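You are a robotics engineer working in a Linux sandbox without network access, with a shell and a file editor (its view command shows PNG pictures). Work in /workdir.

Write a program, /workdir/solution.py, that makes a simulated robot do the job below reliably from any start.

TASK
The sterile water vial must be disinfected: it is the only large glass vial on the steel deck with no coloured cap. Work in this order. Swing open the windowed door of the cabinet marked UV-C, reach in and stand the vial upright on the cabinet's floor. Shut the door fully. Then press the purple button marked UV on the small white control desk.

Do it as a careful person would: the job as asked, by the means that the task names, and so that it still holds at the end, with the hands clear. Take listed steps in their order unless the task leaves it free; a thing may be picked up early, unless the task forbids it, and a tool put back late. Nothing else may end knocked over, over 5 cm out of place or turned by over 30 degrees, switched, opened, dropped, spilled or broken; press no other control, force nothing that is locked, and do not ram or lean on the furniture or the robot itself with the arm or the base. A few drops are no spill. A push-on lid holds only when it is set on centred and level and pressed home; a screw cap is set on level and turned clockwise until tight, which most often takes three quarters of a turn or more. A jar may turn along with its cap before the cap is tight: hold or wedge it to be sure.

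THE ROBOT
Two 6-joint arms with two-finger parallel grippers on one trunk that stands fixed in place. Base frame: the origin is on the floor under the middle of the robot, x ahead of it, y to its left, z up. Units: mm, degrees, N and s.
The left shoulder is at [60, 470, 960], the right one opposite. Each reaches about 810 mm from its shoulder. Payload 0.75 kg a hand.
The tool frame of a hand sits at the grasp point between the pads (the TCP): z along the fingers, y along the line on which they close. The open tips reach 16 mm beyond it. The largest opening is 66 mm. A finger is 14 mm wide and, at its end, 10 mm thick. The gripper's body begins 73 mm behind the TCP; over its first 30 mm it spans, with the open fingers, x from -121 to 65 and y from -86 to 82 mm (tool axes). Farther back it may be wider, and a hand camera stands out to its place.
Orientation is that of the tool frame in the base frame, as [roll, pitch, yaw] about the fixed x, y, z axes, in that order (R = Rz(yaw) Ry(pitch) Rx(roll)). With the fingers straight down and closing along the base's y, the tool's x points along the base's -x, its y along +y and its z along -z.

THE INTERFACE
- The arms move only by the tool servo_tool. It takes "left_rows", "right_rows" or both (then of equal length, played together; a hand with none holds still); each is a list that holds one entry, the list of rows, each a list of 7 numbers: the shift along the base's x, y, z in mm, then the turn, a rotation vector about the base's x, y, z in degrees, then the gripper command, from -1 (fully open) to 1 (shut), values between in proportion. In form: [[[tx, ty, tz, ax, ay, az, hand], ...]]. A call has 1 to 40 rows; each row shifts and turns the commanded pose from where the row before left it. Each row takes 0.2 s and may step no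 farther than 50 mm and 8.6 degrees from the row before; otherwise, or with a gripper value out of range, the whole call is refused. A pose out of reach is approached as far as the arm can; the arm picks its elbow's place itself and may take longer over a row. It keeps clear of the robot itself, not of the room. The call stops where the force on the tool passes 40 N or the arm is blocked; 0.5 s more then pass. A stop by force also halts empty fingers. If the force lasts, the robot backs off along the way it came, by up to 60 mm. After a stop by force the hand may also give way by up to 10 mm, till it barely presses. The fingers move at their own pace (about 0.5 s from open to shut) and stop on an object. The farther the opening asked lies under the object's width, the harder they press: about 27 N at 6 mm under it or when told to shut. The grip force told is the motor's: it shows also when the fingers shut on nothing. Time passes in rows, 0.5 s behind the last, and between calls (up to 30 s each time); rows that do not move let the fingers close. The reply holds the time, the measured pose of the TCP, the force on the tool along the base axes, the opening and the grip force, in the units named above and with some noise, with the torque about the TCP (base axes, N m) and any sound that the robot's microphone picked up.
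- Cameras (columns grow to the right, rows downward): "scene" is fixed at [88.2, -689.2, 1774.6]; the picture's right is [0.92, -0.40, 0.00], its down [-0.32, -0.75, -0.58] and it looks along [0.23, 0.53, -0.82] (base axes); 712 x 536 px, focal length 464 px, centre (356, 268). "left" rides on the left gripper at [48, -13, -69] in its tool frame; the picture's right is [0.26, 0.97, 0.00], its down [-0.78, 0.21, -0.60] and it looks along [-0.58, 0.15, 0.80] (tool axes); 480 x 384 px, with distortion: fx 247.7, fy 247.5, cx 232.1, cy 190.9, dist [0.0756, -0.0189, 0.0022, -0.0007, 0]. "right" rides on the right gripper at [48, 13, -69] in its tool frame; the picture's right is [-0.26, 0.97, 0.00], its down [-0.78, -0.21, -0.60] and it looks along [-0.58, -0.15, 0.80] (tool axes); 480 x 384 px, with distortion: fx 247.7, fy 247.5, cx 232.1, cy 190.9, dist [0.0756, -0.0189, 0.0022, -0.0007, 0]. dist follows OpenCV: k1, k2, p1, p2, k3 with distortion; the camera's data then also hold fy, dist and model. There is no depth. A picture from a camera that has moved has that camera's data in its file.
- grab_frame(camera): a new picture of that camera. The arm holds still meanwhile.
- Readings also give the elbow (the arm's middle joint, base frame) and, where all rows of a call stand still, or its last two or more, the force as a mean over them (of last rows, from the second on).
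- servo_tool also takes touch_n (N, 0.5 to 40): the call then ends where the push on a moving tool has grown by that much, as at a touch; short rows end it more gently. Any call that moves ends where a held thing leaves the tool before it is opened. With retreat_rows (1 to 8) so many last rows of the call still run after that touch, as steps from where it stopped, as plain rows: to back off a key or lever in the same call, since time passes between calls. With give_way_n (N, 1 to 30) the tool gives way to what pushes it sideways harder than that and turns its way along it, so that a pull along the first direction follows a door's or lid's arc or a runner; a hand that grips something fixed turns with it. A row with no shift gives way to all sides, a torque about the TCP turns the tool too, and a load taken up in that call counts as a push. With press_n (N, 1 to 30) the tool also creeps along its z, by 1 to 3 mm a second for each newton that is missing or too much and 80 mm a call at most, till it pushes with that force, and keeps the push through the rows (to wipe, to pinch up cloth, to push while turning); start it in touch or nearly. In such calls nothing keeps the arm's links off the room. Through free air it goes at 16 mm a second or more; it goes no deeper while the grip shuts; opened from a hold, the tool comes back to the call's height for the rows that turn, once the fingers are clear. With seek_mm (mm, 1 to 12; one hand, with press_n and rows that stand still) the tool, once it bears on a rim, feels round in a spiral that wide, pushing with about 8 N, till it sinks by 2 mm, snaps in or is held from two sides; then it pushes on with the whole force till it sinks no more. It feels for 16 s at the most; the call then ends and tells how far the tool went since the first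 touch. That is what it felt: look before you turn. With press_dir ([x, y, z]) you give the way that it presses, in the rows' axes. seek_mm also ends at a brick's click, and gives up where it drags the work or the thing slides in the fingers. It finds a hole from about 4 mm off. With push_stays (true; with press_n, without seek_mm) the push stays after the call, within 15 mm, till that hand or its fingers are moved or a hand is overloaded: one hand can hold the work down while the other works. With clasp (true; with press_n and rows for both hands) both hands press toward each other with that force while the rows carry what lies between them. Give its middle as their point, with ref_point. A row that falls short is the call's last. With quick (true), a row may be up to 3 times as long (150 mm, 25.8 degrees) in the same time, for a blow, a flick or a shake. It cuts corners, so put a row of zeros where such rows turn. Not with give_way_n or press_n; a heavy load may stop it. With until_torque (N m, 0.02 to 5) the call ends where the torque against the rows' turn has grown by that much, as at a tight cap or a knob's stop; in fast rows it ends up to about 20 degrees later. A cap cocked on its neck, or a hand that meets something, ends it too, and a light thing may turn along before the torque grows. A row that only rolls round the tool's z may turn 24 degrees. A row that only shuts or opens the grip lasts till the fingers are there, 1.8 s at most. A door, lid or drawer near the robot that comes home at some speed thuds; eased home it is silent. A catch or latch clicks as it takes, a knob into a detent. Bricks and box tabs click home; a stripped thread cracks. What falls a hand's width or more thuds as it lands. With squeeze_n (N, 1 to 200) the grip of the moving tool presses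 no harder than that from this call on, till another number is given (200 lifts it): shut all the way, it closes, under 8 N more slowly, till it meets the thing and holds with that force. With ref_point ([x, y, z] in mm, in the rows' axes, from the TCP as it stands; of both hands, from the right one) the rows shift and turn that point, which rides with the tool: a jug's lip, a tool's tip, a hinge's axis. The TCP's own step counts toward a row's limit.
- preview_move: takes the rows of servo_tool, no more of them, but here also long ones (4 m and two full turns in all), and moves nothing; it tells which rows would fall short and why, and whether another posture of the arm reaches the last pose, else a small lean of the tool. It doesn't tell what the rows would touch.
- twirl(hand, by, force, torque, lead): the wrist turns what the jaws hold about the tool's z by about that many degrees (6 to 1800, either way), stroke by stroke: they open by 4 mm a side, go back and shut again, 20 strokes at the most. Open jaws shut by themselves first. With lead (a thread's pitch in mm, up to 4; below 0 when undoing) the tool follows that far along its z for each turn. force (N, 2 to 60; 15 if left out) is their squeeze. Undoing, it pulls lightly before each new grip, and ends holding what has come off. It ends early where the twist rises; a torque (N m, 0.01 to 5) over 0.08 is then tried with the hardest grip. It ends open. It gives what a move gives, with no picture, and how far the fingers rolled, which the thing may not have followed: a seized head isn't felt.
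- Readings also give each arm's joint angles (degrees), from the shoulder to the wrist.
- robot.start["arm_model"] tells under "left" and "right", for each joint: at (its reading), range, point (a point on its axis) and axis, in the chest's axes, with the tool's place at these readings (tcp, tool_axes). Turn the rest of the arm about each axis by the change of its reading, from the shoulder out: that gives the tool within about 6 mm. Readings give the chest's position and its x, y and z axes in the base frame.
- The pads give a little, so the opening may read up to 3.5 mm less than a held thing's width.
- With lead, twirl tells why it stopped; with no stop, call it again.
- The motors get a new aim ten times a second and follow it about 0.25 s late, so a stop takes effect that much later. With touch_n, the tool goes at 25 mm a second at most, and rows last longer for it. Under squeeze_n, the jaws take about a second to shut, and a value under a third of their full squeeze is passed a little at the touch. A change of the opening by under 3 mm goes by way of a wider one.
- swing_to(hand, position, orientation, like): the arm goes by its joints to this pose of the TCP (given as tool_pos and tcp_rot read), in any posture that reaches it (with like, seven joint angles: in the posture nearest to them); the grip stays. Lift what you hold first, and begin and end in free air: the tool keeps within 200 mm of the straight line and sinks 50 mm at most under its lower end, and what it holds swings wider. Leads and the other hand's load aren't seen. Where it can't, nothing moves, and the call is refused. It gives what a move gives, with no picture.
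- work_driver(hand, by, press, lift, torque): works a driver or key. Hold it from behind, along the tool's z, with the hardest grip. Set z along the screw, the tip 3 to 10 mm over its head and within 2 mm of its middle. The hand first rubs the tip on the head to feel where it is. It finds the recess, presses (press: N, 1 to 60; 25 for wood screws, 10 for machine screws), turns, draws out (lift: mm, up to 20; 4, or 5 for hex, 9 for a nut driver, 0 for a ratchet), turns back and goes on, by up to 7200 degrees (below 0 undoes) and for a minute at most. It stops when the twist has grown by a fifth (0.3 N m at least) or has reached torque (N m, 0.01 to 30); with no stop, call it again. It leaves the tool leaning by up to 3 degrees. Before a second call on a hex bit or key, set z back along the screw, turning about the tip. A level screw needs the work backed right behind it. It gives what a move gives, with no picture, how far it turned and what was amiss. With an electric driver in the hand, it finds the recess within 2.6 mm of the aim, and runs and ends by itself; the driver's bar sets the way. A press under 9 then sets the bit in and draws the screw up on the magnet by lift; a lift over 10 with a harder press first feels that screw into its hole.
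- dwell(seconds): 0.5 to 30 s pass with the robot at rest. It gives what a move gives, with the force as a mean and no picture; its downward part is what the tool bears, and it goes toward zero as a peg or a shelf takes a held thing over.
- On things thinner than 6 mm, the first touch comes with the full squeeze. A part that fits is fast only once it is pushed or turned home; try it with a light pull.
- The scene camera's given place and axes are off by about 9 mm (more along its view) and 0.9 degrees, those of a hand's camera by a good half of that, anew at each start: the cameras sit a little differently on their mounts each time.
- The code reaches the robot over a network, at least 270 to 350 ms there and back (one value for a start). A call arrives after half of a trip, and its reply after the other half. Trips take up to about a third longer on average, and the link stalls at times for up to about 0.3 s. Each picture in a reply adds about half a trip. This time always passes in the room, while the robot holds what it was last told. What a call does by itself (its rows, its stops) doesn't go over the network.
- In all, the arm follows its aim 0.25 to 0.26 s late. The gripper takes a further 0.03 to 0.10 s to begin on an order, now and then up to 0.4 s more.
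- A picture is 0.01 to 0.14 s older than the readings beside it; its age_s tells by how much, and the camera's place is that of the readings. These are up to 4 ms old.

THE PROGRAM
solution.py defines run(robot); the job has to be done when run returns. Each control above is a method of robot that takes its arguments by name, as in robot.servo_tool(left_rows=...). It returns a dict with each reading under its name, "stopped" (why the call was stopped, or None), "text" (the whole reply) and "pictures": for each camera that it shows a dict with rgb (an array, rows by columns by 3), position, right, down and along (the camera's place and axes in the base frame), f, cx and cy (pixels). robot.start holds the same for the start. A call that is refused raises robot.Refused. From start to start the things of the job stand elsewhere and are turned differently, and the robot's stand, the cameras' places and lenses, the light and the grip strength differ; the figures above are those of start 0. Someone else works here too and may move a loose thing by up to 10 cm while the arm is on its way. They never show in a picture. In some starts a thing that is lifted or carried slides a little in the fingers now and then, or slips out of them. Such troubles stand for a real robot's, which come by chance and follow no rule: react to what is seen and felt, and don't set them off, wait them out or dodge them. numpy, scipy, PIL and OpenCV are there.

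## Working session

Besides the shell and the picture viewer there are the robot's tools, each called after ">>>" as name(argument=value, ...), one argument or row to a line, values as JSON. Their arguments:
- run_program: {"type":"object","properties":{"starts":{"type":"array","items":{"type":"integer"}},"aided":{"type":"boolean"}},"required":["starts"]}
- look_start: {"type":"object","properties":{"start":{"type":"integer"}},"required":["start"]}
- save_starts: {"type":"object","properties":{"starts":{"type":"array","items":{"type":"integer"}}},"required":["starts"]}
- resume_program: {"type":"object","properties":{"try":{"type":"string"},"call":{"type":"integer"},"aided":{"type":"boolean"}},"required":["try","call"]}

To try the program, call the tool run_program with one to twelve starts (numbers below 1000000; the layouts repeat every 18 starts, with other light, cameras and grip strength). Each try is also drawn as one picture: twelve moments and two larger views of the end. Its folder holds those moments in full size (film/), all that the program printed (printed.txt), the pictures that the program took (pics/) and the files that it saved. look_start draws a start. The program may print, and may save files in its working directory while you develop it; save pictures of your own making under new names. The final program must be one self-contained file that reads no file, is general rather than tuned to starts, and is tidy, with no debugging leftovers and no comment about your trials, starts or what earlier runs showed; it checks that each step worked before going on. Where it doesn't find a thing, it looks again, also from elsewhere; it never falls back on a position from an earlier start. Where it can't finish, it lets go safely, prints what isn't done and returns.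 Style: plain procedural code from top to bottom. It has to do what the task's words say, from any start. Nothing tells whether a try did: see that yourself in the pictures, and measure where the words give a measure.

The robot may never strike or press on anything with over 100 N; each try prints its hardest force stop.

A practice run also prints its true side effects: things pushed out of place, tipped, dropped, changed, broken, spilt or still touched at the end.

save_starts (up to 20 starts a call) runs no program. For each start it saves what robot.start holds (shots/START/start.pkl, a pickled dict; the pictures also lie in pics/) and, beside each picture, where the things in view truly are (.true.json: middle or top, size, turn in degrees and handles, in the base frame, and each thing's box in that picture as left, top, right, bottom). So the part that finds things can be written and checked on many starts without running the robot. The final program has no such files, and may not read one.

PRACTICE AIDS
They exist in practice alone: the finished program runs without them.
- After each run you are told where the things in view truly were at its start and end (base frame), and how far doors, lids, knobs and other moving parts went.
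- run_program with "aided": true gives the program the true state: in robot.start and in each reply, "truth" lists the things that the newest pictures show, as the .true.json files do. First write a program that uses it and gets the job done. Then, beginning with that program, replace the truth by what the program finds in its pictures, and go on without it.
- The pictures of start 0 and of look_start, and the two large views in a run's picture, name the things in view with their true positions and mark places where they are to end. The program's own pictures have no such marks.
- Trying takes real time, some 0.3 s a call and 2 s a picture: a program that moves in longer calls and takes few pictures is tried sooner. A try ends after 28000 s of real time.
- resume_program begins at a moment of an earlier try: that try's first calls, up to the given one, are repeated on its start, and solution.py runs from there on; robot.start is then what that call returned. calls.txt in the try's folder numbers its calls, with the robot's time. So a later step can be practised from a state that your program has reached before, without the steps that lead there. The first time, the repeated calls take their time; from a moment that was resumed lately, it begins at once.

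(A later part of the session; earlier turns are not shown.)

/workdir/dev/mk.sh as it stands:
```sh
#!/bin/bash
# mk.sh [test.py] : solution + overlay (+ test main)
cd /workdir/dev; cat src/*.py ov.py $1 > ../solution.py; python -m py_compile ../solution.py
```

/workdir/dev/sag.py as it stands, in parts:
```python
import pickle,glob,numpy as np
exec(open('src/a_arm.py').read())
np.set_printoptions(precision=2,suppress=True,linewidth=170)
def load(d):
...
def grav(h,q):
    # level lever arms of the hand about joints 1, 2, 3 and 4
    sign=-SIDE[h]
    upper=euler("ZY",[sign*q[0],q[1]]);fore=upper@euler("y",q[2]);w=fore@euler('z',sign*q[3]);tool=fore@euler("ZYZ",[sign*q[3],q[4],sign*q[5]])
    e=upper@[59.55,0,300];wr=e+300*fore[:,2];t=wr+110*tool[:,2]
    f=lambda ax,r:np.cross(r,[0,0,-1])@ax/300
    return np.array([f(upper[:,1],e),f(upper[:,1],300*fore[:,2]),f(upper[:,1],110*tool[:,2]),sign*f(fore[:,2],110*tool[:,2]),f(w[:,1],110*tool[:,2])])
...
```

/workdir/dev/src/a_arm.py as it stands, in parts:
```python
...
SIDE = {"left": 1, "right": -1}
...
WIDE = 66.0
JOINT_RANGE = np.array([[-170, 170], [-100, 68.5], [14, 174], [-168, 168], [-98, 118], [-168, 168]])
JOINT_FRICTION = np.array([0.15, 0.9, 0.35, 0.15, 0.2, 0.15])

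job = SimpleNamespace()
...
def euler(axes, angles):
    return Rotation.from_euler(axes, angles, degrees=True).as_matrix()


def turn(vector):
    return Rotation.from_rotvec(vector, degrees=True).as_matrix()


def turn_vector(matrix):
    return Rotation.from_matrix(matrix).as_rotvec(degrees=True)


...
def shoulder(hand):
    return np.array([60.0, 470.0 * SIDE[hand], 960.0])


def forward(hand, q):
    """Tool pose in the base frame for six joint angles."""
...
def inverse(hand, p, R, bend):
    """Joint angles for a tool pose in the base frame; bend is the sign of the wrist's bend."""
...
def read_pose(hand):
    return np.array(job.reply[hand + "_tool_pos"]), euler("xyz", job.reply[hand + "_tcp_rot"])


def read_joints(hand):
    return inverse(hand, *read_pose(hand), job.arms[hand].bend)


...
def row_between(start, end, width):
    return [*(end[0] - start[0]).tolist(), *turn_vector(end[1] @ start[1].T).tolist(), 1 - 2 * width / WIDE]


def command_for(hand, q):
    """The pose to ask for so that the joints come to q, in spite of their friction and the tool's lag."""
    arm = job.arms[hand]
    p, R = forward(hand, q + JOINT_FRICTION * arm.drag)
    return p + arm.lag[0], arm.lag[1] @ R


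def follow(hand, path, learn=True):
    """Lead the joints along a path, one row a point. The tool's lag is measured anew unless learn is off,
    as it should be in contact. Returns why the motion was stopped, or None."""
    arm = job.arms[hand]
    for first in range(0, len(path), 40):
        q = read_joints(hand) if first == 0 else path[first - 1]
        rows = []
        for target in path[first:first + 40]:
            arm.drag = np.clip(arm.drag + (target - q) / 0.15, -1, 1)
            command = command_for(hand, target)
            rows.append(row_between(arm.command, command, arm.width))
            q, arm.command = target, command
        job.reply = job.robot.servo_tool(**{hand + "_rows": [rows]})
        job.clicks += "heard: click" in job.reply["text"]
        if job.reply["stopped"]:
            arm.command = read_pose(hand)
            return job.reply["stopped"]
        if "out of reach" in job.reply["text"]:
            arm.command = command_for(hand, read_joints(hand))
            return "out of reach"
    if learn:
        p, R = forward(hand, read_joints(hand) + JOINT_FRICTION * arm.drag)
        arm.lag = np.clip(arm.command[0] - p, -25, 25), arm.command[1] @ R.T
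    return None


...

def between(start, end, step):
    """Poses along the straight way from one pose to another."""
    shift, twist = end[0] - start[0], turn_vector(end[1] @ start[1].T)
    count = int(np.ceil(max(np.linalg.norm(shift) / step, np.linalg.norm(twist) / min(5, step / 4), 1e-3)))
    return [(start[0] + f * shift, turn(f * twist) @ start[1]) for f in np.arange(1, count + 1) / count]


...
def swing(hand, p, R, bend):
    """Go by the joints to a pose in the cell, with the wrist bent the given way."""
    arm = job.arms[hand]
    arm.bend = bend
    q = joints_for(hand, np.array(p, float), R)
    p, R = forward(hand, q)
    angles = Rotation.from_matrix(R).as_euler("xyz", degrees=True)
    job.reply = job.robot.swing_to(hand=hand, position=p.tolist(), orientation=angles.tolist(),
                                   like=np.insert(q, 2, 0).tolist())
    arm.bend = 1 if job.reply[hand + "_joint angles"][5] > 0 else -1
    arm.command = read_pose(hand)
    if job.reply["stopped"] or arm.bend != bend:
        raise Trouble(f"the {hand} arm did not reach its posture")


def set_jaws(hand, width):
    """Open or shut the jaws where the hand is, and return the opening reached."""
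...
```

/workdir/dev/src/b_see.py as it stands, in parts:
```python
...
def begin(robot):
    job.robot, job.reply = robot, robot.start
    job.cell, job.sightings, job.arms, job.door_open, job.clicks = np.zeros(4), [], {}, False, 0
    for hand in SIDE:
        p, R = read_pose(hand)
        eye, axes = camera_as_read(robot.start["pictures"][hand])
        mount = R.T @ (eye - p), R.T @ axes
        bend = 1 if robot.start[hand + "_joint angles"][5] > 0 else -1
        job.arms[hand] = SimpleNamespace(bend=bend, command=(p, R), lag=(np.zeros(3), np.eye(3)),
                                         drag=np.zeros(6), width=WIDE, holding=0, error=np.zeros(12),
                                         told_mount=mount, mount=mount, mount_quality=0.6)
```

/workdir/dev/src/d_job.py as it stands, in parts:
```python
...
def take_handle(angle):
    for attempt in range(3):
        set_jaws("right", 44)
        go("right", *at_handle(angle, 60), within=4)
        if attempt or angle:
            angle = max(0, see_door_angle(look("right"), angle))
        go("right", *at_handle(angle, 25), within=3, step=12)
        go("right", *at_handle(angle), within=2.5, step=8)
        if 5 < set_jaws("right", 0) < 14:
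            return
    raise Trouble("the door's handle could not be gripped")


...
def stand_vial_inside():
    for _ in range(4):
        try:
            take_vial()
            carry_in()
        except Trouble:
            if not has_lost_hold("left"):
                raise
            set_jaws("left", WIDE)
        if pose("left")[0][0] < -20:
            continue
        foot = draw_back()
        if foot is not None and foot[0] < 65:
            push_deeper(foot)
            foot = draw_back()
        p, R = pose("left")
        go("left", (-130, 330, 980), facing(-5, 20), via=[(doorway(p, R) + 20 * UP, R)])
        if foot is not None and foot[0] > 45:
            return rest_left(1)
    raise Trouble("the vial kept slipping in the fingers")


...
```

```bash
cd /workdir/dev; cat > sag2.py <<'E'
import pickle,glob,numpy as np
from sag import *
def load2(d,hyp):
    L=pickle.load(open(d+'/log.pkl','rb'));out=[];r0=L[0][2]
    rd=lambda r,h:(np.array(r[h+'_tool_pos']),euler('xyz',r[h+'_tcp_rot']))
    cmd={h:rd(r0,h) for h in SIDE};seg={h:0 for h in SIDE}
    for i,e in enumerate(L):
        r=e[2]
        if e[0]=='swing_to':
            h=e[1]['hand'];seg[h]+=1
            cmd[h]=(np.array(e[1]['position']),euler('xyz',e[1]['orientation'])) if hyp else rd(r,h)
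            if hyp==2: print(d[-4:],h,'swing miss',rd(r,h)[0]-cmd[h][0],turn_vector(rd(r,h)[1]@cmd[h][1].T))
        if e[0]!='servo_tool': continue
        h='left' if 'left_rows' in e[1] else 'right';a=e[3]['arms'][h]
        rows=np.array(e[1][h+'_rows'][0])
        for w in rows: cmd[h]=cmd[h][0]+w[:3],turn(w[3:6])@cmd[h][1]
        if r['stopped'] or 'out of reach' in r['text']: seg[h]=1000
        if 'swing_door' in e[3]['tag'] or seg[h]>=1000 or 'set_down' in e[3]['tag']: continue
        if len(rows)<4 or abs(rows[:,:6]).max()==0 or len(rows)==40: continue
        q=inverse(h,*rd(r,h),a.bend);qc=inverse(h,*cmd[h],a.bend)
        out.append((h,i,q,qc-q,a.drag.copy(),a.holding,e[3]['tag'],seg[h],cmd[h],rd(r,h)))
    return out
if __name__=='__main__':
 load2('../runs/017_start5',2);load2('../runs/017_start7',2)
 for hyp in (0,1):
  for d in sorted(glob.glob('../runs/017*')):
    D=load2(d,hyp)
    for h in SIDE:
        S=[x for x in D if x[0]==h and not x[5] and x[7]>0]
        G=np.array([grav(h,x[2]) for x in S]);E=np.array([x[3] for x in S]);dr=np.array([x[4] for x in S])
        o=[]
        for j,cols in ((0,[]),(1,[G[:,0]+G[:,1]+G[:,2]]),(2,[G[:,1]+G[:,2]]),(3,[G[:,3]]),(4,[G[:,4]]),(5,[])):
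            A=np.c_[tuple([dr[:,j]]+cols)];c=np.linalg.lstsq(A,E[:,j],rcond=None)[0]
            o.append(f"j{j} {c} {np.std(E[:,j]-A@c):.2f}/{np.sqrt(np.mean((E[:,j]-JOINT_FRICTION[j]*dr[:,j])**2)):.2f}")
        print(hyp,d[-4:],h[0],len(S),' '.join(o))
E
python sag2.py
```

```text
art5 right swing miss [  3.    1.8 -10.2] [-1.28  1.27 -0.36]
art5 left swing miss [ 0.62 -0.89 -1.55] [-0.06  0.49 -0.2 ]
art5 left swing miss [-2.25  0.07 -6.04] [ 0.52  0.47 -0.42]
art7 right swing miss [ 1.7  2.1 -8.3] [-0.91  1.2   0.05]
art7 left swing miss [ 1.13 -1.3  -3.3 ] [0.07 0.5  0.01]
art7 left swing miss [-2.62 -0.62 -4.18] [ 0.34  0.48 -0.53]
0 rt10 l 16 j0 [0.16] 0.17/0.18 j1 [ 0.92 -0.62] 0.47/0.90 j2 [ 0.31 -0.33] 0.30/0.43 j3 [0.26 0.45] 0.23/0.27 j4 [0.22 0.17] 0.24/0.25 j5 [0.2] 0.34/0.35
0 rt10 r 7 j0 [-0.06] 0.28/0.73 j1 [ 1.08 -0.06] 0.18/0.24 j2 [ 0.98 -1.15] 0.36/1.81 j3 [0.34 8.19] 0.27/1.95 j4 [0.23 3.36] 0.29/0.58 j5 [0.62] 0.44/1.91
0 rt11 l 20 j0 [0.08] 0.39/0.39 j1 [ 1.24 -0.11] 0.92/1.00 j2 [ 0.38 -0.87] 1.15/1.44 j3 [0.29 1.41] 1.11/1.25 j4 [0.25 0.  ] 0.47/0.48 j5 [0.13] 1.32/1.79
0 rt11 r 9 j0 [0.01] 0.26/0.65 j1 [ 0.84 -0.1 ] 0.38/0.43 j2 [ 0.82 -1.1 ] 0.29/1.47 j3 [0.52 8.18] 0.17/1.69 j4 [0.38 4.98] 0.34/0.97 j5 [0.69] 0.31/1.64
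0 rt15 l 16 j0 [0.05] 0.58/0.69 j1 [ 1.02 -0.02] 0.97/0.99 j2 [ 0.29 -0.4 ] 0.87/0.96 j3 [ 0.27 -0.69] 0.77/0.91 j4 [0.42 1.06] 0.61/0.68 j5 [-0.03] 1.05/1.38
0 rt15 r 9 j0 [0.05] 0.24/0.53 j1 [0.77 0.11] 0.40/0.45 j2 [ 0.72 -1.36] 0.48/1.72 j3 [ 0.37 10.69] 0.15/2.16 j4 [0.26 4.48] 0.27/0.80 j5 [0.67] 0.35/1.89
0 art5 l 16 j0 [0.17] 0.28/0.28 j1 [ 0.82 -0.69] 0.51/0.98 j2 [ 0.39 -0.08] 0.35/0.36 j3 [ 0.35 -0.39] 0.36/0.44 j4 [0.17 0.78] 0.33/0.37 j5 [0.11] 0.42/0.43
0 art5 r 9 j0 [0.08] 0.25/0.63 j1 [ 1.28 -0.03] 0.21/0.43 j2 [ 1.06 -1.28] 0.59/1.87 j3 [0.38 8.74] 0.23/2.02 j4 [0.27 4.76] 0.32/0.79 j5 [0.62] 0.36/1.78
0 art7 l 16 j0 [0.21] 0.31/0.34 j1 [ 0.96 -0.35] 0.33/0.55 j2 [ 0.35 -0.52] 0.53/0.73 j3 [0.18 0.35] 0.46/0.47 j4 [0.3  0.62] 0.27/0.31 j5 [0.16] 0.48/0.48
0 art7 r 7 j0 [0.21] 0.25/0.42 j1 [ 0.93 -0.05] 0.29/0.30 j2 [ 0.98 -1.15] 0.18/1.79 j3 [0.26 7.68] 0.16/1.71 j4 [0.35 4.28] 0.28/0.72 j5 [0.65] 0.43/1.43
0 art8 l 16 j0 [0.12] 0.25/0.27 j1 [ 0.93 -0.7 ] 0.34/0.92 j2 [ 0.33 -0.07] 0.50/0.51 j3 [ 0.3  -0.95] 0.30/0.42 j4 [ 0.2  -0.06] 0.30/0.31 j5 [0.09] 0.48/0.72
0 art8 r 9 j0 [0.13] 0.33/0.70 j1 [ 0.97 -0.1 ] 0.37/0.40 j2 [ 0.72 -0.99] 0.42/1.32 j3 [0.4  8.56] 0.30/1.91 j4 [0.26 6.5 ] 0.55/1.14 j5 [0.43] 0.41/1.63
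1 rt10 l 16 j0 [0.17] 0.16/0.16 j1 [ 0.92 -0.75] 0.34/0.99 j2 [ 0.47 -0.47] 0.21/0.49 j3 [ 0.22 -1.54] 0.30/0.39 j4 [ 0.22 -0.64] 0.30/0.35 j5 [0.22] 0.30/0.31
1 rt10 r 7 j0 [0.1] 0.13/0.14 j1 [ 1.2  -0.72] 0.06/1.10 j2 [ 0.65 -0.45] 0.18/0.76 j3 [ 0.23 -0.66] 0.18/0.24 j4 [ 0.28 -1.07] 0.13/0.20 j5 [0.26] 0.21/0.29
1 rt11 l 20 j0 [0.1] 0.18/0.18 j1 [ 1.1  -0.77] 0.33/1.24 j2 [ 0.39 -0.53] 0.34/0.63 j3 [ 0.27 -0.91] 0.40/0.45 j4 [ 0.23 -0.27] 0.22/0.23 j5 [0.32] 0.39/0.44
1 rt11 r 9 j0 [0.17] 0.11/0.16 j1 [ 0.98 -0.76] 0.14/1.22 j2 [ 0.63 -0.34] 0.15/0.56 j3 [ 0.47 -1.28] 0.19/0.39 j4 [0.37 0.39] 0.13/0.25 j5 [0.44] 0.25/0.41
1 rt15 l 16 j0 [0.11] 0.23/0.25 j1 [ 0.85 -0.81] 0.31/1.17 j2 [ 0.41 -0.34] 0.29/0.44 j3 [ 0.14 -1.09] 0.22/0.27 j4 [ 0.33 -0.18] 0.25/0.29 j5 [0.03] 0.39/0.41
1 rt15 r 9 j0 [0.1] 0.14/0.15 j1 [ 0.95 -0.69] 0.25/1.11 j2 [ 0.51 -0.5 ] 0.29/0.69 j3 [ 0.35 -1.09] 0.24/0.34 j4 [ 0.26 -0.43] 0.18/0.20 j5 [0.38] 0.44/0.50
1 art5 l 16 j0 [0.16] 0.18/0.18 j1 [ 0.79 -0.87] 0.41/1.13 j2 [ 0.57 -0.38] 0.23/0.46 j3 [ 0.19 -1.01] 0.25/0.30 j4 [ 0.24 -0.76] 0.15/0.23 j5 [0.15] 0.33/0.34
1 art5 r 9 j0 [0.13] 0.08/0.11 j1 [ 1.38 -0.77] 0.20/1.30 j2 [ 0.81 -0.41] 0.28/0.80 j3 [ 0.31 -0.67] 0.29/0.35 j4 [0.25 0.1 ] 0.18/0.19 j5 [0.34] 0.27/0.39
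1 art7 l 16 j0 [0.16] 0.17/0.20 j1 [ 0.89 -0.65] 0.36/0.90 j2 [ 0.47 -0.55] 0.34/0.64 j3 [ 0.12 -0.74] 0.30/0.32 j4 [ 0.28 -0.94] 0.30/0.37 j5 [0.21] 0.34/0.38
1 art7 r 7 j0 [0.17] 0.06/0.06 j1 [ 1.06 -0.65] 0.18/1.06 j2 [ 0.71 -0.54] 0.26/0.93 j3 [ 0.19 -0.49] 0.18/0.21 j4 [ 0.39 -0.54] 0.18/0.27 j5 [0.28] 0.19/0.33
1 art8 l 16 j0 [0.15] 0.12/0.12 j1 [ 0.92 -0.81] 0.27/1.02 j2 [ 0.48 -0.34] 0.21/0.40 j3 [ 0.24 -0.94] 0.18/0.28 j4 [ 0.26 -0.51] 0.20/0.25 j5 [0.24] 0.19/0.24
1 art8 r 9 j0 [0.16] 0.11/0.12 j1 [ 1.09 -0.75] 0.15/1.22 j2 [ 0.52 -0.4 ] 0.22/0.56 j3 [ 0.25 -0.4 ] 0.27/0.30 j4 [ 0.25 -0.61] 0.17/0.20 j5 [0.17] 0.32/0.36
```

```bash
cd /workdir/dev; cat > sag3.py <<'E'
from sag2 import *
A=[]
for d in sorted(glob.glob('../runs/01[4-7]*')):
    try: A+=[x+(d,) for x in load2(d,1)]
    except Exception as e: print(d,e)
S=[x for x in A if not x[5] and x[7]>0 and 'press' not in x[6] and 'push' not in x[6]]
G=np.array([grav(x[0],x[2]) for x in S]);E=np.array([x[3] for x in S]);dr=np.array([x[4] for x in S]);print(len(S))
C={}
for j,cols in ((0,[]),(1,[G[:,0],G[:,1],G[:,2]]),(1,[G[:,0]+G[:,1]+G[:,2]]),(2,[G[:,1],G[:,2]]),(2,[G[:,1]+G[:,2]]),(3,[G[:,3]]),(4,[G[:,4]]),(5,[])):
    X=np.c_[tuple([dr[:,j]]+cols)];c=np.linalg.lstsq(X,E[:,j],rcond=None)[0];print(j,c,np.std(E[:,j]-X@c).round(2),np.mean(E[:,j]-X@c).round(2));C[j]=c
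    X=np.c_[X,np.ones(len(X))];c=np.linalg.lstsq(X,E[:,j],rcond=None)[0];print('   const',c,np.std(E[:,j]-X@c).round(2))
def pred(x):
    g=grav(x[0],x[2]);return x[2]+np.array([C[j][0] for j in range(6)])*x[4]+[0,C[1][1]*g[:3].sum(),C[2][1]*g[1:3].sum(),C[3][1]*g[3],C[4][1]*g[4],0]
for name,T in (('free',S),('held',[x for x in A if x[5] and x[7]>0]),('seg0 l',[x for x in A if x[7]==0 and x[0]=='left']),('seg0 r',[x for x in A if x[7]==0 and x[0]=='right'])):
    r=np.array([x[8][0]-forward(x[0],pred(x))[0] for x in T]);print(name,len(T),r.mean(0),r.std(0))
E
python sag3.py
```

```text
157
0 [0.15] 0.17 -0.02
   const [ 0.14 -0.02] 0.17
1 [ 0.96 -0.98 -0.74 -0.27] 0.33 -0.03
   const [ 0.99 -0.92 -0.41  0.23 -0.4 ] 0.32
1 [ 0.95 -0.75] 0.34 -0.01
   const [ 0.95 -0.66 -0.13] 0.34
2 [ 0.55 -0.46 -0.43] 0.28 0.0
   const [ 0.55 -0.47 -0.44  0.01] 0.28
2 [ 0.55 -0.46] 0.28 0.0
   const [ 0.55 -0.47  0.01] 0.28
3 [ 0.23 -0.82] 0.27 0.01
   const [ 0.23 -1.01  0.04] 0.27
4 [ 0.28 -0.53] 0.2 -0.0
   const [ 0.28 -0.51 -0.01] 0.2
5 [0.25] 0.32 -0.09
   const [ 0.25 -0.09] 0.32
free 157 [ 0.14 -0.   -0.01] [0.92 1.14 2.54]
held 29 [ 0.65 -0.15  1.14] [1.07 1.05 1.91]
seg0 l 82 [ 0.76 -0.74 -7.08] [1.29 1.15 2.  ]
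seg0 r 8 [ 0.6   0.38 -7.91] [1.06 1.64 1.85]
```

```bash
cd /workdir/dev; cp -r src src_017; python - <<'E'
import re
s=open('src/a_arm.py').read()
s=s.replace("JOINT_FRICTION = np.array([0.15, 0.9, 0.35, 0.15, 0.2, 0.15])","JOINT_FRICTION = np.array([0.15, 0.95, 0.55, 0.23, 0.28, 0.25])\nNO_LAG = np.zeros(3), np.eye(3)")
a=s.index('def command_for');b=s.index('def between(')
s=s[:a]+'''def command_for(hand, q, drag, lag):
    """The pose to ask for so that the joints come to q. They sag under the arm's weight, they trail in the
    direction of their last motion (drag), and what is left beyond that is the tool's lag."""
    p, R = forward(hand, q)
    reach = np.hypot(*(p - 90 * R[:, 2] - shoulder(hand))[:2]) / 300
    sag = np.array([0, 0.75 * reach, 0.46 * (reach - np.sin(np.radians(q[1] + 11))), 0, 0, 0])
    p, R = forward(hand, q - sag + JOINT_FRICTION * drag)
    return p + lag[0], lag[1] @ R


def start_afresh(hand):
    arm = job.arms[hand]
    arm.drag, arm.lag = np.zeros(6), NO_LAG
    arm.command = command_for(hand, read_joints(hand), arm.drag, arm.lag)


def rows_along(hand, path):
    """The rows that lead the joints along a path, and the command and the drag at its end."""
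    arm = job.arms[hand]
    rows, command, drag = [], arm.command, arm.drag
    for before, q in zip([read_joints(hand), *path], path):
        drag = np.clip(drag + (q - before) / 0.15, -1, 1)
        last, command = command, command_for(hand, q, drag, arm.lag)
        rows.append(row_between(last, command, arm.width))
    return rows, command, drag


def follow(hand, path, learn=True):
    """Lead the joints along a path, one row a point. The tool's lag is measured anew unless learn is off,
    as it should be in contact. Returns why the motion was stopped, or None."""
    arm = job.arms[hand]
    rows, arm.command, arm.drag = rows_along(hand, path)
    for first in range(0, len(rows), 40):
        job.reply = job.robot.servo_tool(**{hand + "_rows": [rows[first:first + 40]]})
        job.clicks += "heard: click" in job.reply["text"]
        if job.reply["stopped"] or "out of reach" in job.reply["text"]:
            start_afresh(hand)
            return job.reply["stopped"] or "out of reach"
    if learn:
        p, R = command_for(hand, read_joints(hand), arm.drag, NO_LAG)
        arm.lag = np.clip(arm.command[0] - p, -15, 15), arm.command[1] @ R.T
    return None


def in_reach(hand, path):
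    """Whether the robot expects to get along a path of joint readings without meeting itself."""
    return "fall short" not in job.robot.preview_move(**{hand + "_rows": [rows_along(hand, path)[0]]})["text"]


'''+s[b:]
s=s.replace('''    p, R = forward(hand, q)
    angles''','''    p, R = command_for(hand, q, 0, NO_LAG)
    angles''')
s=s.replace('''    arm.command = read_pose(hand)
    if job.reply["stopped"] or arm.bend != bend:
''','''    arm.command, arm.drag, arm.lag = (p, R), np.zeros(6), NO_LAG
    if job.reply["stopped"] or arm.bend != bend:
        start_afresh(hand)
''')
open('src/a_arm.py','w').write(s)
s=open('src/b_see.py').read()
a=s.index('        job.arms[hand] = SimpleNamespace(bend')
s=s[:a]+'''        job.arms[hand] = SimpleNamespace(bend=bend, width=WIDE, holding=0, error=np.zeros(12),
                                         told_mount=mount, mount=mount, mount_quality=0.6)
        start_afresh(hand)

'''
open('src/b_see.py','w').write(s)
s=open('src/d_job.py').read()
s=s.replace('''        if 5 < set_jaws("right", 0) < 14:
            return
''','''        if 5 < set_jaws("right", 0) < 14:
            job.arms["right"].lag = NO_LAG
            return
''')
s=s.replace("foot[0] < 65","foot[0] < 70")
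open('src/d_job.py','w').write(s)
E
./mk.sh
```

```text
(no output)
```

>>> run_program(
  starts=[17,107,208,309,1010,2011,30012,400013],
  aided=true,
)

```text
start 17: the program ran to its end; ended at 212 s after 111 calls; force stops 0; side effects: none; picture: runs/018_start17/film.png
truly, at the start (base frame, mm): ultraviolet cabinet door middle [550.0, -85.0, 930.0], turned to 0.0 degrees (shut 0.0, open 120.0); sterile water vial middle [431.0, 382.0, 833.0], turned 2.0 degrees; ultraviolet start button middle [561.0, 187.0, 822.0], slid to -0.0 (shut 0.0, open 4.0); label print button middle [561.0, 146.0, 822.0], slid to -0.0 (shut 0.0, open 4.0); carousel index button middle [561.0, 227.0, 822.0], slid to -0.0 (shut 0.0, open 4.0); right mixer button middle [561.0, 268.0, 822.0], slid to -0.0 (shut 0.0, open 4.0); left mixer button middle [561.0, 309.0, 822.0], slid to -0.0 (shut 0.0, open 4.0); mix time dial middle [623.0, 210.0, 828.0], turned to -60.0 degrees (shut -60.0, open 60.0); cell power switch middle [633.0, 300.0, 838.0], turned to 22.0 degrees (shut -22.0, open 22.0); flip cap middle [603.0, 432.0, 893.0], turned -96.0 degrees; right cell drawer middle [390.0, 80.0, 635.0], slid to 0.0 (shut 0.0, open 360.0); spray bottle trigger middle [745.0, 210.0, 960.0], turned to -0.0 degrees (shut 0.0, open 20.0)
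truly, at the end (base frame, mm): ultraviolet cabinet door middle [550.0, -85.0, 930.0], turned to -0.0 degrees (shut 0.0, open 120.0); ultraviolet start button middle [561.0, 187.0, 822.0], slid to -0.0 (shut 0.0, open 4.0); carousel index button middle [561.0, 227.0, 822.0], slid to -0.0 (shut 0.0, open 4.0); label print button middle [561.0, 146.0, 822.0], slid to -0.0 (shut 0.0, open 4.0); right mixer button middle [561.0, 268.0, 822.0], slid to -0.0 (shut 0.0, open 4.0); left mixer button middle [561.0, 309.0, 822.0], slid to -0.0 (shut 0.0, open 4.0); mix time dial middle [623.0, 210.0, 828.0], turned to -60.0 degrees (shut -60.0, open 60.0); cell power switch middle [633.0, 300.0, 838.0], turned to 22.0 degrees (shut -22.0, open 22.0); flip cap middle [603.0, 432.0, 893.0], turned -96.0 degrees; spray bottle trigger middle [745.0, 210.0, 960.0], turned to -0.0 degrees (shut 0.0, open 20.0); large meropenem vial middle [603.0, 432.0, 837.0], turned -96.0 degrees; flip cap middle [614.0, 500.0, 893.0], turned -111.0 degrees
truly, parts that move: ultraviolet cabinet door turns from 0 (shut) to 120 (open) degrees: 0 at the start, 0 to 79.9 on the way, -0 at the end; ultraviolet start button slides from 0 (shut) to 4 (open) mm: -0 at the start, -0 to 2.9 on the way, -0 at the end; label print button slides from 0 (shut) to 4 (open) mm: -0 at the start, -0 to -0 on the way, -0 at the end; carousel index button slides from 0 (shut) to 4 (open) mm: -0 at the start, -0 to -0 on the way, -0 at the end; right mixer button slides from 0 (shut) to 4 (open) mm: -0 at the start, -0 to -0 on the way, -0 at the end; left mixer button slides from 0 (shut) to 4 (open) mm: -0 at the start, -0 to -0 on the way, -0 at the end; mix time dial turns from -60 (shut) to 60 (open) degrees: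 -60 at the start, -60 to -60 on the way, -60 at the end; cell power switch turns from -22 (shut) to 22 (open) degrees: 22 at the start, 22 to 22 on the way, 22 at the end
The vial stands in the cabinet, the door is shut and the UV lamps are on.

start 107: the program ran to its end; ended at 220 s after 118 calls; force stops 0; side effects: none; picture: runs/018_start107/film.png
truly, at the start (base frame, mm): ultraviolet cabinet door middle [550.0, -85.0, 930.0], turned to 0.0 degrees (shut 0.0, open 120.0); sterile water vial middle [431.0, 382.0, 833.0], turned 2.0 degrees; ultraviolet start button middle [561.0, 187.0, 822.0], slid to -0.0 (shut 0.0, open 4.0); label print button middle [561.0, 146.0, 822.0], slid to -0.0 (shut 0.0, open 4.0); carousel index button middle [561.0, 227.0, 822.0], slid to -0.0 (shut 0.0, open 4.0); right mixer button middle [561.0, 268.0, 822.0], slid to -0.0 (shut 0.0, open 4.0); left mixer button middle [561.0, 309.0, 822.0], slid to -0.0 (shut 0.0, open 4.0); mix time dial middle [623.0, 210.0, 828.0], turned to -60.0 degrees (shut -60.0, open 60.0); cell power switch middle [633.0, 300.0, 838.0], turned to 22.0 degrees (shut -22.0, open 22.0); flip cap middle [603.0, 432.0, 893.0], turned -96.0 degrees; right cell drawer middle [390.0, 80.0, 635.0], slid to 0.0 (shut 0.0, open 360.0); spray bottle trigger middle [745.0, 210.0, 960.0], turned to -0.0 degrees (shut 0.0, open 20.0)
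truly, at the end (base frame, mm): ultraviolet cabinet door middle [550.0, -85.0, 930.0], turned to 0.0 degrees (shut 0.0, open 120.0); ultraviolet start button middle [561.0, 187.0, 822.0], slid to -0.0 (shut 0.0, open 4.0); carousel index button middle [561.0, 227.0, 822.0], slid to -0.0 (shut 0.0, open 4.0); label print button middle [561.0, 146.0, 822.0], slid to -0.0 (shut 0.0, open 4.0); right mixer button middle [561.0, 268.0, 822.0], slid to -0.0 (shut 0.0, open 4.0); left mixer button middle [561.0, 309.0, 822.0], slid to -0.0 (shut 0.0, open 4.0); mix time dial middle [623.0, 210.0, 828.0], turned to -60.0 degrees (shut -60.0, open 60.0); cell power switch middle [633.0, 300.0, 838.0], turned to 22.0 degrees (shut -22.0, open 22.0); flip cap middle [603.0, 432.0, 893.0], turned -96.0 degrees; spray bottle trigger middle [745.0, 210.0, 960.0], turned to -0.0 degrees (shut 0.0, open 20.0); large meropenem vial middle [603.0, 432.0, 837.0], turned -96.0 degrees; flip cap middle [614.0, 500.0, 893.0], turned -111.0 degrees
truly, parts that move: ultraviolet cabinet door turns from 0 (shut) to 120 (open) degrees: 0 at the start, 0 to 80.1 on the way, 0 at the end; ultraviolet start button slides from 0 (shut) to 4 (open) mm: -0 at the start, -0 to 2.8 on the way, -0 at the end; label print button slides from 0 (shut) to 4 (open) mm: -0 at the start, -0 to -0 on the way, -0 at the end; carousel index button slides from 0 (shut) to 4 (open) mm: -0 at the start, -0 to -0 on the way, -0 at the end; right mixer button slides from 0 (shut) to 4 (open) mm: -0 at the start, -0 to -0 on the way, -0 at the end; left mixer button slides from 0 (shut) to 4 (open) mm: -0 at the start, -0 to -0 on the way, -0 at the end; mix time dial turns from -60 (shut) to 60 (open) degrees: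 -60 at the start, -60 to -60 on the way, -60 at the end; cell power switch turns from -22 (shut) to 22 (open) degrees: 22 at the start, 22 to 22 on the way, 22 at the end
The vial stands in the cabinet, the door is shut and the UV lamps are on.

start 208: the program ran to its end; ended at 490 s after 234 calls; force stops 0; side effects: none; picture: runs/018_start208/film.png
truly, at the start (base frame, mm): ultraviolet cabinet door middle [500.0, -35.0, 930.0], turned to 0.0 degrees (shut 0.0, open 120.0); sterile water vial middle [301.0, 167.0, 833.0], turned -48.0 degrees; ultraviolet start button middle [511.0, 237.0, 822.0], slid to -0.0 (shut 0.0, open 4.0); label print button middle [511.0, 196.0, 822.0], slid to -0.0 (shut 0.0, open 4.0); carousel index button middle [511.0, 277.0, 822.0], slid to -0.0 (shut 0.0, open 4.0); right mixer button middle [511.0, 318.0, 822.0], slid to -0.0 (shut 0.0, open 4.0); left mixer button middle [511.0, 359.0, 822.0], slid to -0.0 (shut 0.0, open 4.0); mix time dial middle [573.0, 260.0, 828.0], turned to -60.0 degrees (shut -60.0, open 60.0); cell power switch middle [583.0, 350.0, 838.0], turned to 22.0 degrees (shut -22.0, open 22.0); spray bottle trigger middle [695.0, 260.0, 960.0], turned to -0.0 degrees (shut 0.0, open 20.0)
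truly, at the end (base frame, mm): ultraviolet cabinet door middle [500.0, -35.0, 930.0], turned to -0.0 degrees (shut 0.0, open 120.0); ultraviolet start button middle [511.0, 237.0, 822.0], slid to -0.0 (shut 0.0, open 4.0); carousel index button middle [511.0, 277.0, 822.0], slid to -0.0 (shut 0.0, open 4.0); label print button middle [511.0, 196.0, 822.0], slid to -0.0 (shut 0.0, open 4.0); right mixer button middle [511.0, 318.0, 822.0], slid to -0.0 (shut 0.0, open 4.0); left mixer button middle [511.0, 359.0, 822.0], slid to -0.0 (shut 0.0, open 4.0); mix time dial middle [573.0, 260.0, 828.0], turned to -60.0 degrees (shut -60.0, open 60.0); cell power switch middle [583.0, 350.0, 838.0], turned to 22.0 degrees (shut -22.0, open 22.0); flip cap middle [553.0, 482.0, 893.0], turned -96.0 degrees; spray bottle trigger middle [695.0, 260.0, 960.0], turned to -0.0 degrees (shut 0.0, open 20.0)
truly, parts that move: ultraviolet cabinet door turns from 0 (shut) to 120 (open) degrees: 0 at the start, 0 to 80.7 on the way, -0 at the end; ultraviolet start button slides from 0 (shut) to 4 (open) mm: -0 at the start, -0 to 0.2 on the way, -0 at the end; label print button slides from 0 (shut) to 4 (open) mm: -0 at the start, -0 to -0 on the way, -0 at the end; carousel index button slides from 0 (shut) to 4 (open) mm: -0 at the start, -0 to -0 on the way, -0 at the end; right mixer button slides from 0 (shut) to 4 (open) mm: -0 at the start, -0 to -0 on the way, -0 at the end; left mixer button slides from 0 (shut) to 4 (open) mm: -0 at the start, -0 to -0 on the way, -0 at the end; mix time dial turns from -60 (shut) to 60 (open) degrees: -60 at the start, -60 to -60 on the way, -60 at the end; cell power switch turns from -22 (shut) to 22 (open) degrees: 22 at the start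, 22 to 22 on the way, 22 at the end
Stopped: the lamps did not come on. Not done: press the UV button.

start 309: the program ran to its end; ended at 221 s after 118 calls; force stops 0; side effects: none; picture: runs/018_start309/film.png
truly, at the start (base frame, mm): ultraviolet cabinet door middle [500.0, 15.0, 930.0], turned to 0.0 degrees (shut 0.0, open 120.0); sterile water vial middle [376.0, 460.0, 833.0], turned 132.0 degrees; ultraviolet start button middle [511.0, 287.0, 822.0], slid to -0.0 (shut 0.0, open 4.0); label print button middle [511.0, 246.0, 822.0], slid to -0.0 (shut 0.0, open 4.0); carousel index button middle [511.0, 327.0, 822.0], slid to -0.0 (shut 0.0, open 4.0); right mixer button middle [511.0, 368.0, 822.0], slid to -0.0 (shut 0.0, open 4.0); left mixer button middle [511.0, 409.0, 822.0], slid to -0.0 (shut 0.0, open 4.0); mix time dial middle [573.0, 310.0, 828.0], turned to -60.0 degrees (shut -60.0, open 60.0); spray bottle trigger middle [695.0, 310.0, 960.0], turned to -0.0 degrees (shut 0.0, open 20.0); cell power switch middle [583.0, 400.0, 838.0], turned to 22.0 degrees (shut -22.0, open 22.0); flip cap middle [553.0, 532.0, 893.0], turned -96.0 degrees
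truly, at the end (base frame, mm): ultraviolet cabinet door middle [500.0, 15.0, 930.0], turned to 0.0 degrees (shut 0.0, open 120.0); ultraviolet start button middle [511.0, 287.0, 822.0], slid to -0.0 (shut 0.0, open 4.0); carousel index button middle [511.0, 327.0, 822.0], slid to -0.0 (shut 0.0, open 4.0); label print button middle [511.0, 246.0, 822.0], slid to -0.0 (shut 0.0, open 4.0); right mixer button middle [511.0, 368.0, 822.0], slid to -0.0 (shut 0.0, open 4.0); left mixer button middle [511.0, 409.0, 822.0], slid to -0.0 (shut 0.0, open 4.0); mix time dial middle [573.0, 310.0, 828.0], turned to -60.0 degrees (shut -60.0, open 60.0); cell power switch middle [583.0, 400.0, 838.0], turned to 22.0 degrees (shut -22.0, open 22.0); flip cap middle [553.0, 532.0, 893.0], turned -96.0 degrees; spray bottle trigger middle [695.0, 310.0, 960.0], turned to -0.0 degrees (shut 0.0, open 20.0); large meropenem vial middle [553.0, 532.0, 837.0], turned -96.0 degrees; flip cap middle [564.0, 600.0, 893.0], turned -111.0 degrees
truly, parts that move: ultraviolet cabinet door turns from 0 (shut) to 120 (open) degrees: 0 at the start, 0 to 80.6 on the way, 0 at the end; ultraviolet start button slides from 0 (shut) to 4 (open) mm: -0 at the start, -0 to 3.3 on the way, -0 at the end; label print button slides from 0 (shut) to 4 (open) mm: -0 at the start, -0 to -0 on the way, -0 at the end; carousel index button slides from 0 (shut) to 4 (open) mm: -0 at the start, -0 to -0 on the way, -0 at the end; right mixer button slides from 0 (shut) to 4 (open) mm: -0 at the start, -0 to -0 on the way, -0 at the end; left mixer button slides from 0 (shut) to 4 (open) mm: -0 at the start, -0 to -0 on the way, -0 at the end; mix time dial turns from -60 (shut) to 60 (open) degrees: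 -60 at the start, -60 to -60 on the way, -60 at the end; spray bottle trigger turns from 0 (shut) to 20 (open) degrees: -0 at the start, -0 to -0 on the way, -0 at the end
The vial stands in the cabinet, the door is shut and the UV lamps are on.

start 1010: the program ran to its end; ended at 84 s after 47 calls; force stops 0; side effects: none; picture: runs/018_start1010/film.png
truly, at the start (base frame, mm): ultraviolet cabinet door middle [550.0, -85.0, 930.0], turned to 0.0 degrees (shut 0.0, open 120.0); sterile water vial middle [439.0, 251.0, 833.0], turned 93.0 degrees; ultraviolet start button middle [561.0, 186.0, 822.0], slid to -0.0 (shut 0.0, open 4.0); label print button middle [561.0, 146.0, 822.0], slid to -0.0 (shut 0.0, open 4.0); carousel index button middle [561.0, 227.0, 822.0], slid to -0.0 (shut 0.0, open 4.0); right mixer button middle [561.0, 268.0, 822.0], slid to -0.0 (shut 0.0, open 4.0); left mixer button middle [561.0, 309.0, 822.0], slid to -0.0 (shut 0.0, open 4.0); mix time dial middle [623.0, 210.0, 828.0], turned to -60.0 degrees (shut -60.0, open 60.0); cell power switch middle [633.0, 300.0, 838.0], turned to 22.0 degrees (shut -22.0, open 22.0); right cell drawer middle [391.0, 80.0, 635.0], slid to 0.0 (shut 0.0, open 360.0); spray bottle trigger middle [745.0, 210.0, 960.0], turned to -0.0 degrees (shut 0.0, open 20.0)
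truly, at the end (base frame, mm): ultraviolet cabinet door middle [550.0, -85.0, 930.0], turned to 0.0 degrees (shut 0.0, open 120.0); sterile water vial middle [439.0, 251.0, 833.0], turned 93.0 degrees; ultraviolet start button middle [561.0, 186.0, 822.0], slid to -0.0 (shut 0.0, open 4.0); carousel index button middle [561.0, 227.0, 822.0], slid to -0.0 (shut 0.0, open 4.0); mix time dial middle [623.0, 210.0, 828.0], turned to -60.0 degrees (shut -60.0, open 60.0); right mixer button middle [561.0, 268.0, 822.0], slid to -0.0 (shut 0.0, open 4.0); right cell drawer middle [391.0, 80.0, 635.0], slid to 0.0 (shut 0.0, open 360.0); spray bottle middle [750.0, 180.0, 892.0], turned -80.0 degrees; left mixer button middle [561.0, 309.0, 822.0], slid to -0.0 (shut 0.0, open 4.0); spray bottle trigger middle [745.0, 210.0, 960.0], turned to -0.0 degrees (shut 0.0, open 20.0); cell power switch middle [633.0, 300.0, 838.0], turned to 22.0 degrees (shut -22.0, open 22.0); flip cap middle [603.0, 432.0, 893.0], turned -96.0 degrees; large meropenem vial middle [603.0, 432.0, 837.0], turned -96.0 degrees
truly, parts that move: ultraviolet cabinet door turns from 0 (shut) to 120 (open) degrees: 0 at the start, 0 to 0 on the way, 0 at the end; ultraviolet start button slides from 0 (shut) to 4 (open) mm: -0 at the start, -0 to -0 on the way, -0 at the end; label print button slides from 0 (shut) to 4 (open) mm: -0 at the start, -0 to -0 on the way, -0 at the end; carousel index button slides from 0 (shut) to 4 (open) mm: -0 at the start, -0 to -0 on the way, -0 at the end; right mixer button slides from 0 (shut) to 4 (open) mm: -0 at the start, -0 to -0 on the way, -0 at the end; left mixer button slides from 0 (shut) to 4 (open) mm: -0 at the start, -0 to -0 on the way, -0 at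 the end; mix time dial turns from -60 (shut) to 60 (open) degrees: -60 at the start, -60 to -60 on the way, -60 at the end; cell power switch turns from -22 (shut) to 22 (open) degrees: 22 at the start, 22 to 22 on the way, 22 at the end
Stopped: the door's handle could not be gripped. Not done: open the door, stand the vial inside, shut the door, press the UV button.

start 2011: the program ran to its end; ended at 210 s after 110 calls; force stops 0; side effects: none; picture: runs/018_start2011/film.png
truly, at the start (base frame, mm): ultraviolet cabinet door middle [500.0, -135.0, 930.0], turned to 0.0 degrees (shut 0.0, open 120.0); sterile water vial middle [360.0, 124.0, 833.0], turned 31.0 degrees; ultraviolet start button middle [511.0, 137.0, 822.0], slid to -0.0 (shut 0.0, open 4.0); label print button middle [511.0, 96.0, 822.0], slid to -0.0 (shut 0.0, open 4.0); carousel index button middle [511.0, 177.0, 822.0], slid to -0.0 (shut 0.0, open 4.0); right mixer button middle [511.0, 218.0, 822.0], slid to -0.0 (shut 0.0, open 4.0); left mixer button middle [511.0, 259.0, 822.0], slid to -0.0 (shut 0.0, open 4.0); mix time dial middle [573.0, 160.0, 828.0], turned to -60.0 degrees (shut -60.0, open 60.0); cell power switch middle [583.0, 250.0, 838.0], turned to 22.0 degrees (shut -22.0, open 22.0); spray bottle trigger middle [695.0, 160.0, 960.0], turned to -0.0 degrees (shut 0.0, open 20.0)
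truly, at the end (base frame, mm): ultraviolet cabinet door middle [500.0, -135.0, 930.0], turned to 0.0 degrees (shut 0.0, open 120.0); ultraviolet start button middle [511.0, 137.0, 822.0], slid to -0.0 (shut 0.0, open 4.0); carousel index button middle [511.0, 177.0, 822.0], slid to -0.0 (shut 0.0, open 4.0); label print button middle [511.0, 96.0, 822.0], slid to -0.0 (shut 0.0, open 4.0); right mixer button middle [511.0, 218.0, 822.0], slid to -0.0 (shut 0.0, open 4.0); left mixer button middle [511.0, 259.0, 822.0], slid to -0.0 (shut 0.0, open 4.0); mix time dial middle [573.0, 160.0, 828.0], turned to -60.0 degrees (shut -60.0, open 60.0); cell power switch middle [583.0, 250.0, 838.0], turned to 22.0 degrees (shut -22.0, open 22.0); flip cap middle [553.0, 382.0, 893.0], turned -96.0 degrees; spray bottle trigger middle [695.0, 160.0, 960.0], turned to -0.0 degrees (shut 0.0, open 20.0); large meropenem vial middle [553.0, 382.0, 837.0], turned -96.0 degrees; flip cap middle [564.0, 450.0, 893.0], turned -111.0 degrees
truly, parts that move: ultraviolet cabinet door turns from 0 (shut) to 120 (open) degrees: 0 at the start, 0 to 81.2 on the way, 0 at the end; ultraviolet start button slides from 0 (shut) to 4 (open) mm: -0 at the start, -0 to 4 on the way, -0 at the end; label print button slides from 0 (shut) to 4 (open) mm: -0 at the start, -0 to -0 on the way, -0 at the end; carousel index button slides from 0 (shut) to 4 (open) mm: -0 at the start, -0 to -0 on the way, -0 at the end; right mixer button slides from 0 (shut) to 4 (open) mm: -0 at the start, -0 to -0 on the way, -0 at the end; left mixer button slides from 0 (shut) to 4 (open) mm: -0 at the start, -0 to -0 on the way, -0 at the end; mix time dial turns from -60 (shut) to 60 (open) degrees: -60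 at the start, -60 to -60 on the way, -60 at the end; cell power switch turns from -22 (shut) to 22 (open) degrees: 22 at the start, 22 to 22 on the way, 22 at the end
The vial stands in the cabinet, the door is shut and the UV lamps are on.

start 30012: the program ran to its end; ended at 202 s after 112 calls; force stops 0; side effects: none; picture: runs/018_start30012/film.png
truly, at the start (base frame, mm): ultraviolet cabinet door middle [500.0, 15.0, 930.0], turned to 0.0 degrees (shut 0.0, open 120.0); sterile water vial middle [407.0, 402.0, 833.0], turned 118.0 degrees; ultraviolet start button middle [511.0, 286.0, 822.0], slid to -0.0 (shut 0.0, open 4.0); label print button middle [511.0, 246.0, 822.0], slid to -0.0 (shut 0.0, open 4.0); carousel index button middle [511.0, 327.0, 822.0], slid to -0.0 (shut 0.0, open 4.0); right mixer button middle [511.0, 368.0, 822.0], slid to -0.0 (shut 0.0, open 4.0); left mixer button middle [511.0, 409.0, 822.0], slid to -0.0 (shut 0.0, open 4.0); mix time dial middle [573.0, 310.0, 828.0], turned to -60.0 degrees (shut -60.0, open 60.0)
truly, at the end (base frame, mm): ultraviolet cabinet door middle [500.0, 15.0, 930.0], turned to 0.0 degrees (shut 0.0, open 120.0); ultraviolet start button middle [511.0, 286.0, 822.0], slid to -0.0 (shut 0.0, open 4.0); carousel index button middle [511.0, 327.0, 822.0], slid to -0.0 (shut 0.0, open 4.0); label print button middle [511.0, 246.0, 822.0], slid to -0.0 (shut 0.0, open 4.0); right mixer button middle [511.0, 368.0, 822.0], slid to -0.0 (shut 0.0, open 4.0); left mixer button middle [511.0, 409.0, 822.0], slid to -0.0 (shut 0.0, open 4.0); mix time dial middle [573.0, 310.0, 828.0], turned to -60.0 degrees (shut -60.0, open 60.0); cell power switch middle [583.0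, 400.0, 838.0], turned to 22.0 degrees (shut -22.0, open 22.0); flip cap middle [553.0, 532.0, 893.0], turned -96.0 degrees; spray bottle trigger middle [695.0, 310.0, 960.0], turned to -0.0 degrees (shut 0.0, open 20.0); large meropenem vial middle [553.0, 532.0, 837.0], turned -96.0 degrees; flip cap middle [564.0, 600.0, 893.0], turned -111.0 degrees
truly, parts that move: ultraviolet cabinet door turns from 0 (shut) to 120 (open) degrees: 0 at the start, 0 to 81.4 on the way, 0 at the end; ultraviolet start button slides from 0 (shut) to 4 (open) mm: -0 at the start, -0 to 3.3 on the way, -0 at the end; label print button slides from 0 (shut) to 4 (open) mm: -0 at the start, -0 to -0 on the way, -0 at the end; carousel index button slides from 0 (shut) to 4 (open) mm: -0 at the start, -0 to -0 on the way, -0 at the end; right mixer button slides from 0 (shut) to 4 (open) mm: -0 at the start, -0 to -0 on the way, -0 at the end; left mixer button slides from 0 (shut) to 4 (open) mm: -0 at the start, -0 to -0 on the way, -0 at the end; mix time dial turns from -60 (shut) to 60 (open) degrees: -60 at the start, -60 to -60 on the way, -60 at the end; cell power switch turns from -22 (shut) to 22 (open) degrees: 22 at the start, 22 to 22 on the way, 22 at the end
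The vial stands in the cabinet, the door is shut and the UV lamps are on.

start 400013: the program ran to its end; ended at 213 s after 114 calls; force stops 0; side effects: none; picture: runs/018_start400013/film.png
truly, at the start (base frame, mm): ultraviolet cabinet door middle [550.0, -85.0, 930.0], turned to 0.0 degrees (shut 0.0, open 120.0); sterile water vial middle [431.0, 382.0, 833.0], turned 2.0 degrees; ultraviolet start button middle [561.0, 187.0, 822.0], slid to -0.0 (shut 0.0, open 4.0); label print button middle [561.0, 146.0, 822.0], slid to -0.0 (shut 0.0, open 4.0); carousel index button middle [561.0, 227.0, 822.0], slid to -0.0 (shut 0.0, open 4.0); right mixer button middle [561.0, 268.0, 822.0], slid to -0.0 (shut 0.0, open 4.0); left mixer button middle [561.0, 309.0, 822.0], slid to -0.0 (shut 0.0, open 4.0); mix time dial middle [623.0, 210.0, 828.0], turned to -60.0 degrees (shut -60.0, open 60.0); cell power switch middle [633.0, 300.0, 838.0], turned to 22.0 degrees (shut -22.0, open 22.0); right cell drawer middle [390.0, 80.0, 635.0], slid to 0.0 (shut 0.0, open 360.0); flip cap middle [603.0, 432.0, 893.0], turned -96.0 degrees; spray bottle trigger middle [745.0, 210.0, 960.0], turned to -0.0 degrees (shut 0.0, open 20.0)
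truly, at the end (base frame, mm): ultraviolet cabinet door middle [550.0, -85.0, 930.0], turned to -0.0 degrees (shut 0.0, open 120.0); ultraviolet start button middle [561.0, 187.0, 822.0], slid to -0.0 (shut 0.0, open 4.0); carousel index button middle [561.0, 227.0, 822.0], slid to -0.0 (shut 0.0, open 4.0); label print button middle [561.0, 146.0, 822.0], slid to -0.0 (shut 0.0, open 4.0); right mixer button middle [561.0, 268.0, 822.0], slid to -0.0 (shut 0.0, open 4.0); left mixer button middle [561.0, 309.0, 822.0], slid to -0.0 (shut 0.0, open 4.0); mix time dial middle [623.0, 210.0, 828.0], turned to -60.0 degrees (shut -60.0, open 60.0); cell power switch middle [633.0, 300.0, 838.0], turned to 22.0 degrees (shut -22.0, open 22.0); flip cap middle [603.0, 432.0, 893.0], turned -96.0 degrees; spray bottle trigger middle [745.0, 210.0, 960.0], turned to -0.0 degrees (shut 0.0, open 20.0); large meropenem vial middle [603.0, 432.0, 837.0], turned -96.0 degrees; flip cap middle [614.0, 500.0, 893.0], turned -111.0 degrees
truly, parts that move: ultraviolet cabinet door turns from 0 (shut) to 120 (open) degrees: 0 at the start, 0 to 79.5 on the way, -0 at the end; ultraviolet start button slides from 0 (shut) to 4 (open) mm: -0 at the start, -0 to 4 on the way, -0 at the end; label print button slides from 0 (shut) to 4 (open) mm: -0 at the start, -0 to -0 on the way, -0 at the end; carousel index button slides from 0 (shut) to 4 (open) mm: -0 at the start, -0 to -0 on the way, -0 at the end; right mixer button slides from 0 (shut) to 4 (open) mm: -0 at the start, -0 to -0 on the way, -0 at the end; left mixer button slides from 0 (shut) to 4 (open) mm: -0 at the start, -0 to -0 on the way, -0 at the end; mix time dial turns from -60 (shut) to 60 (open) degrees: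 -60 at the start, -60 to -60 on the way, -60 at the end; cell power switch turns from -22 (shut) to 22 (open) degrees: 22 at the start, 22 to 22 on the way, 22 at the end
The vial stands in the cabinet, the door is shut and the UV lamps are on.
```

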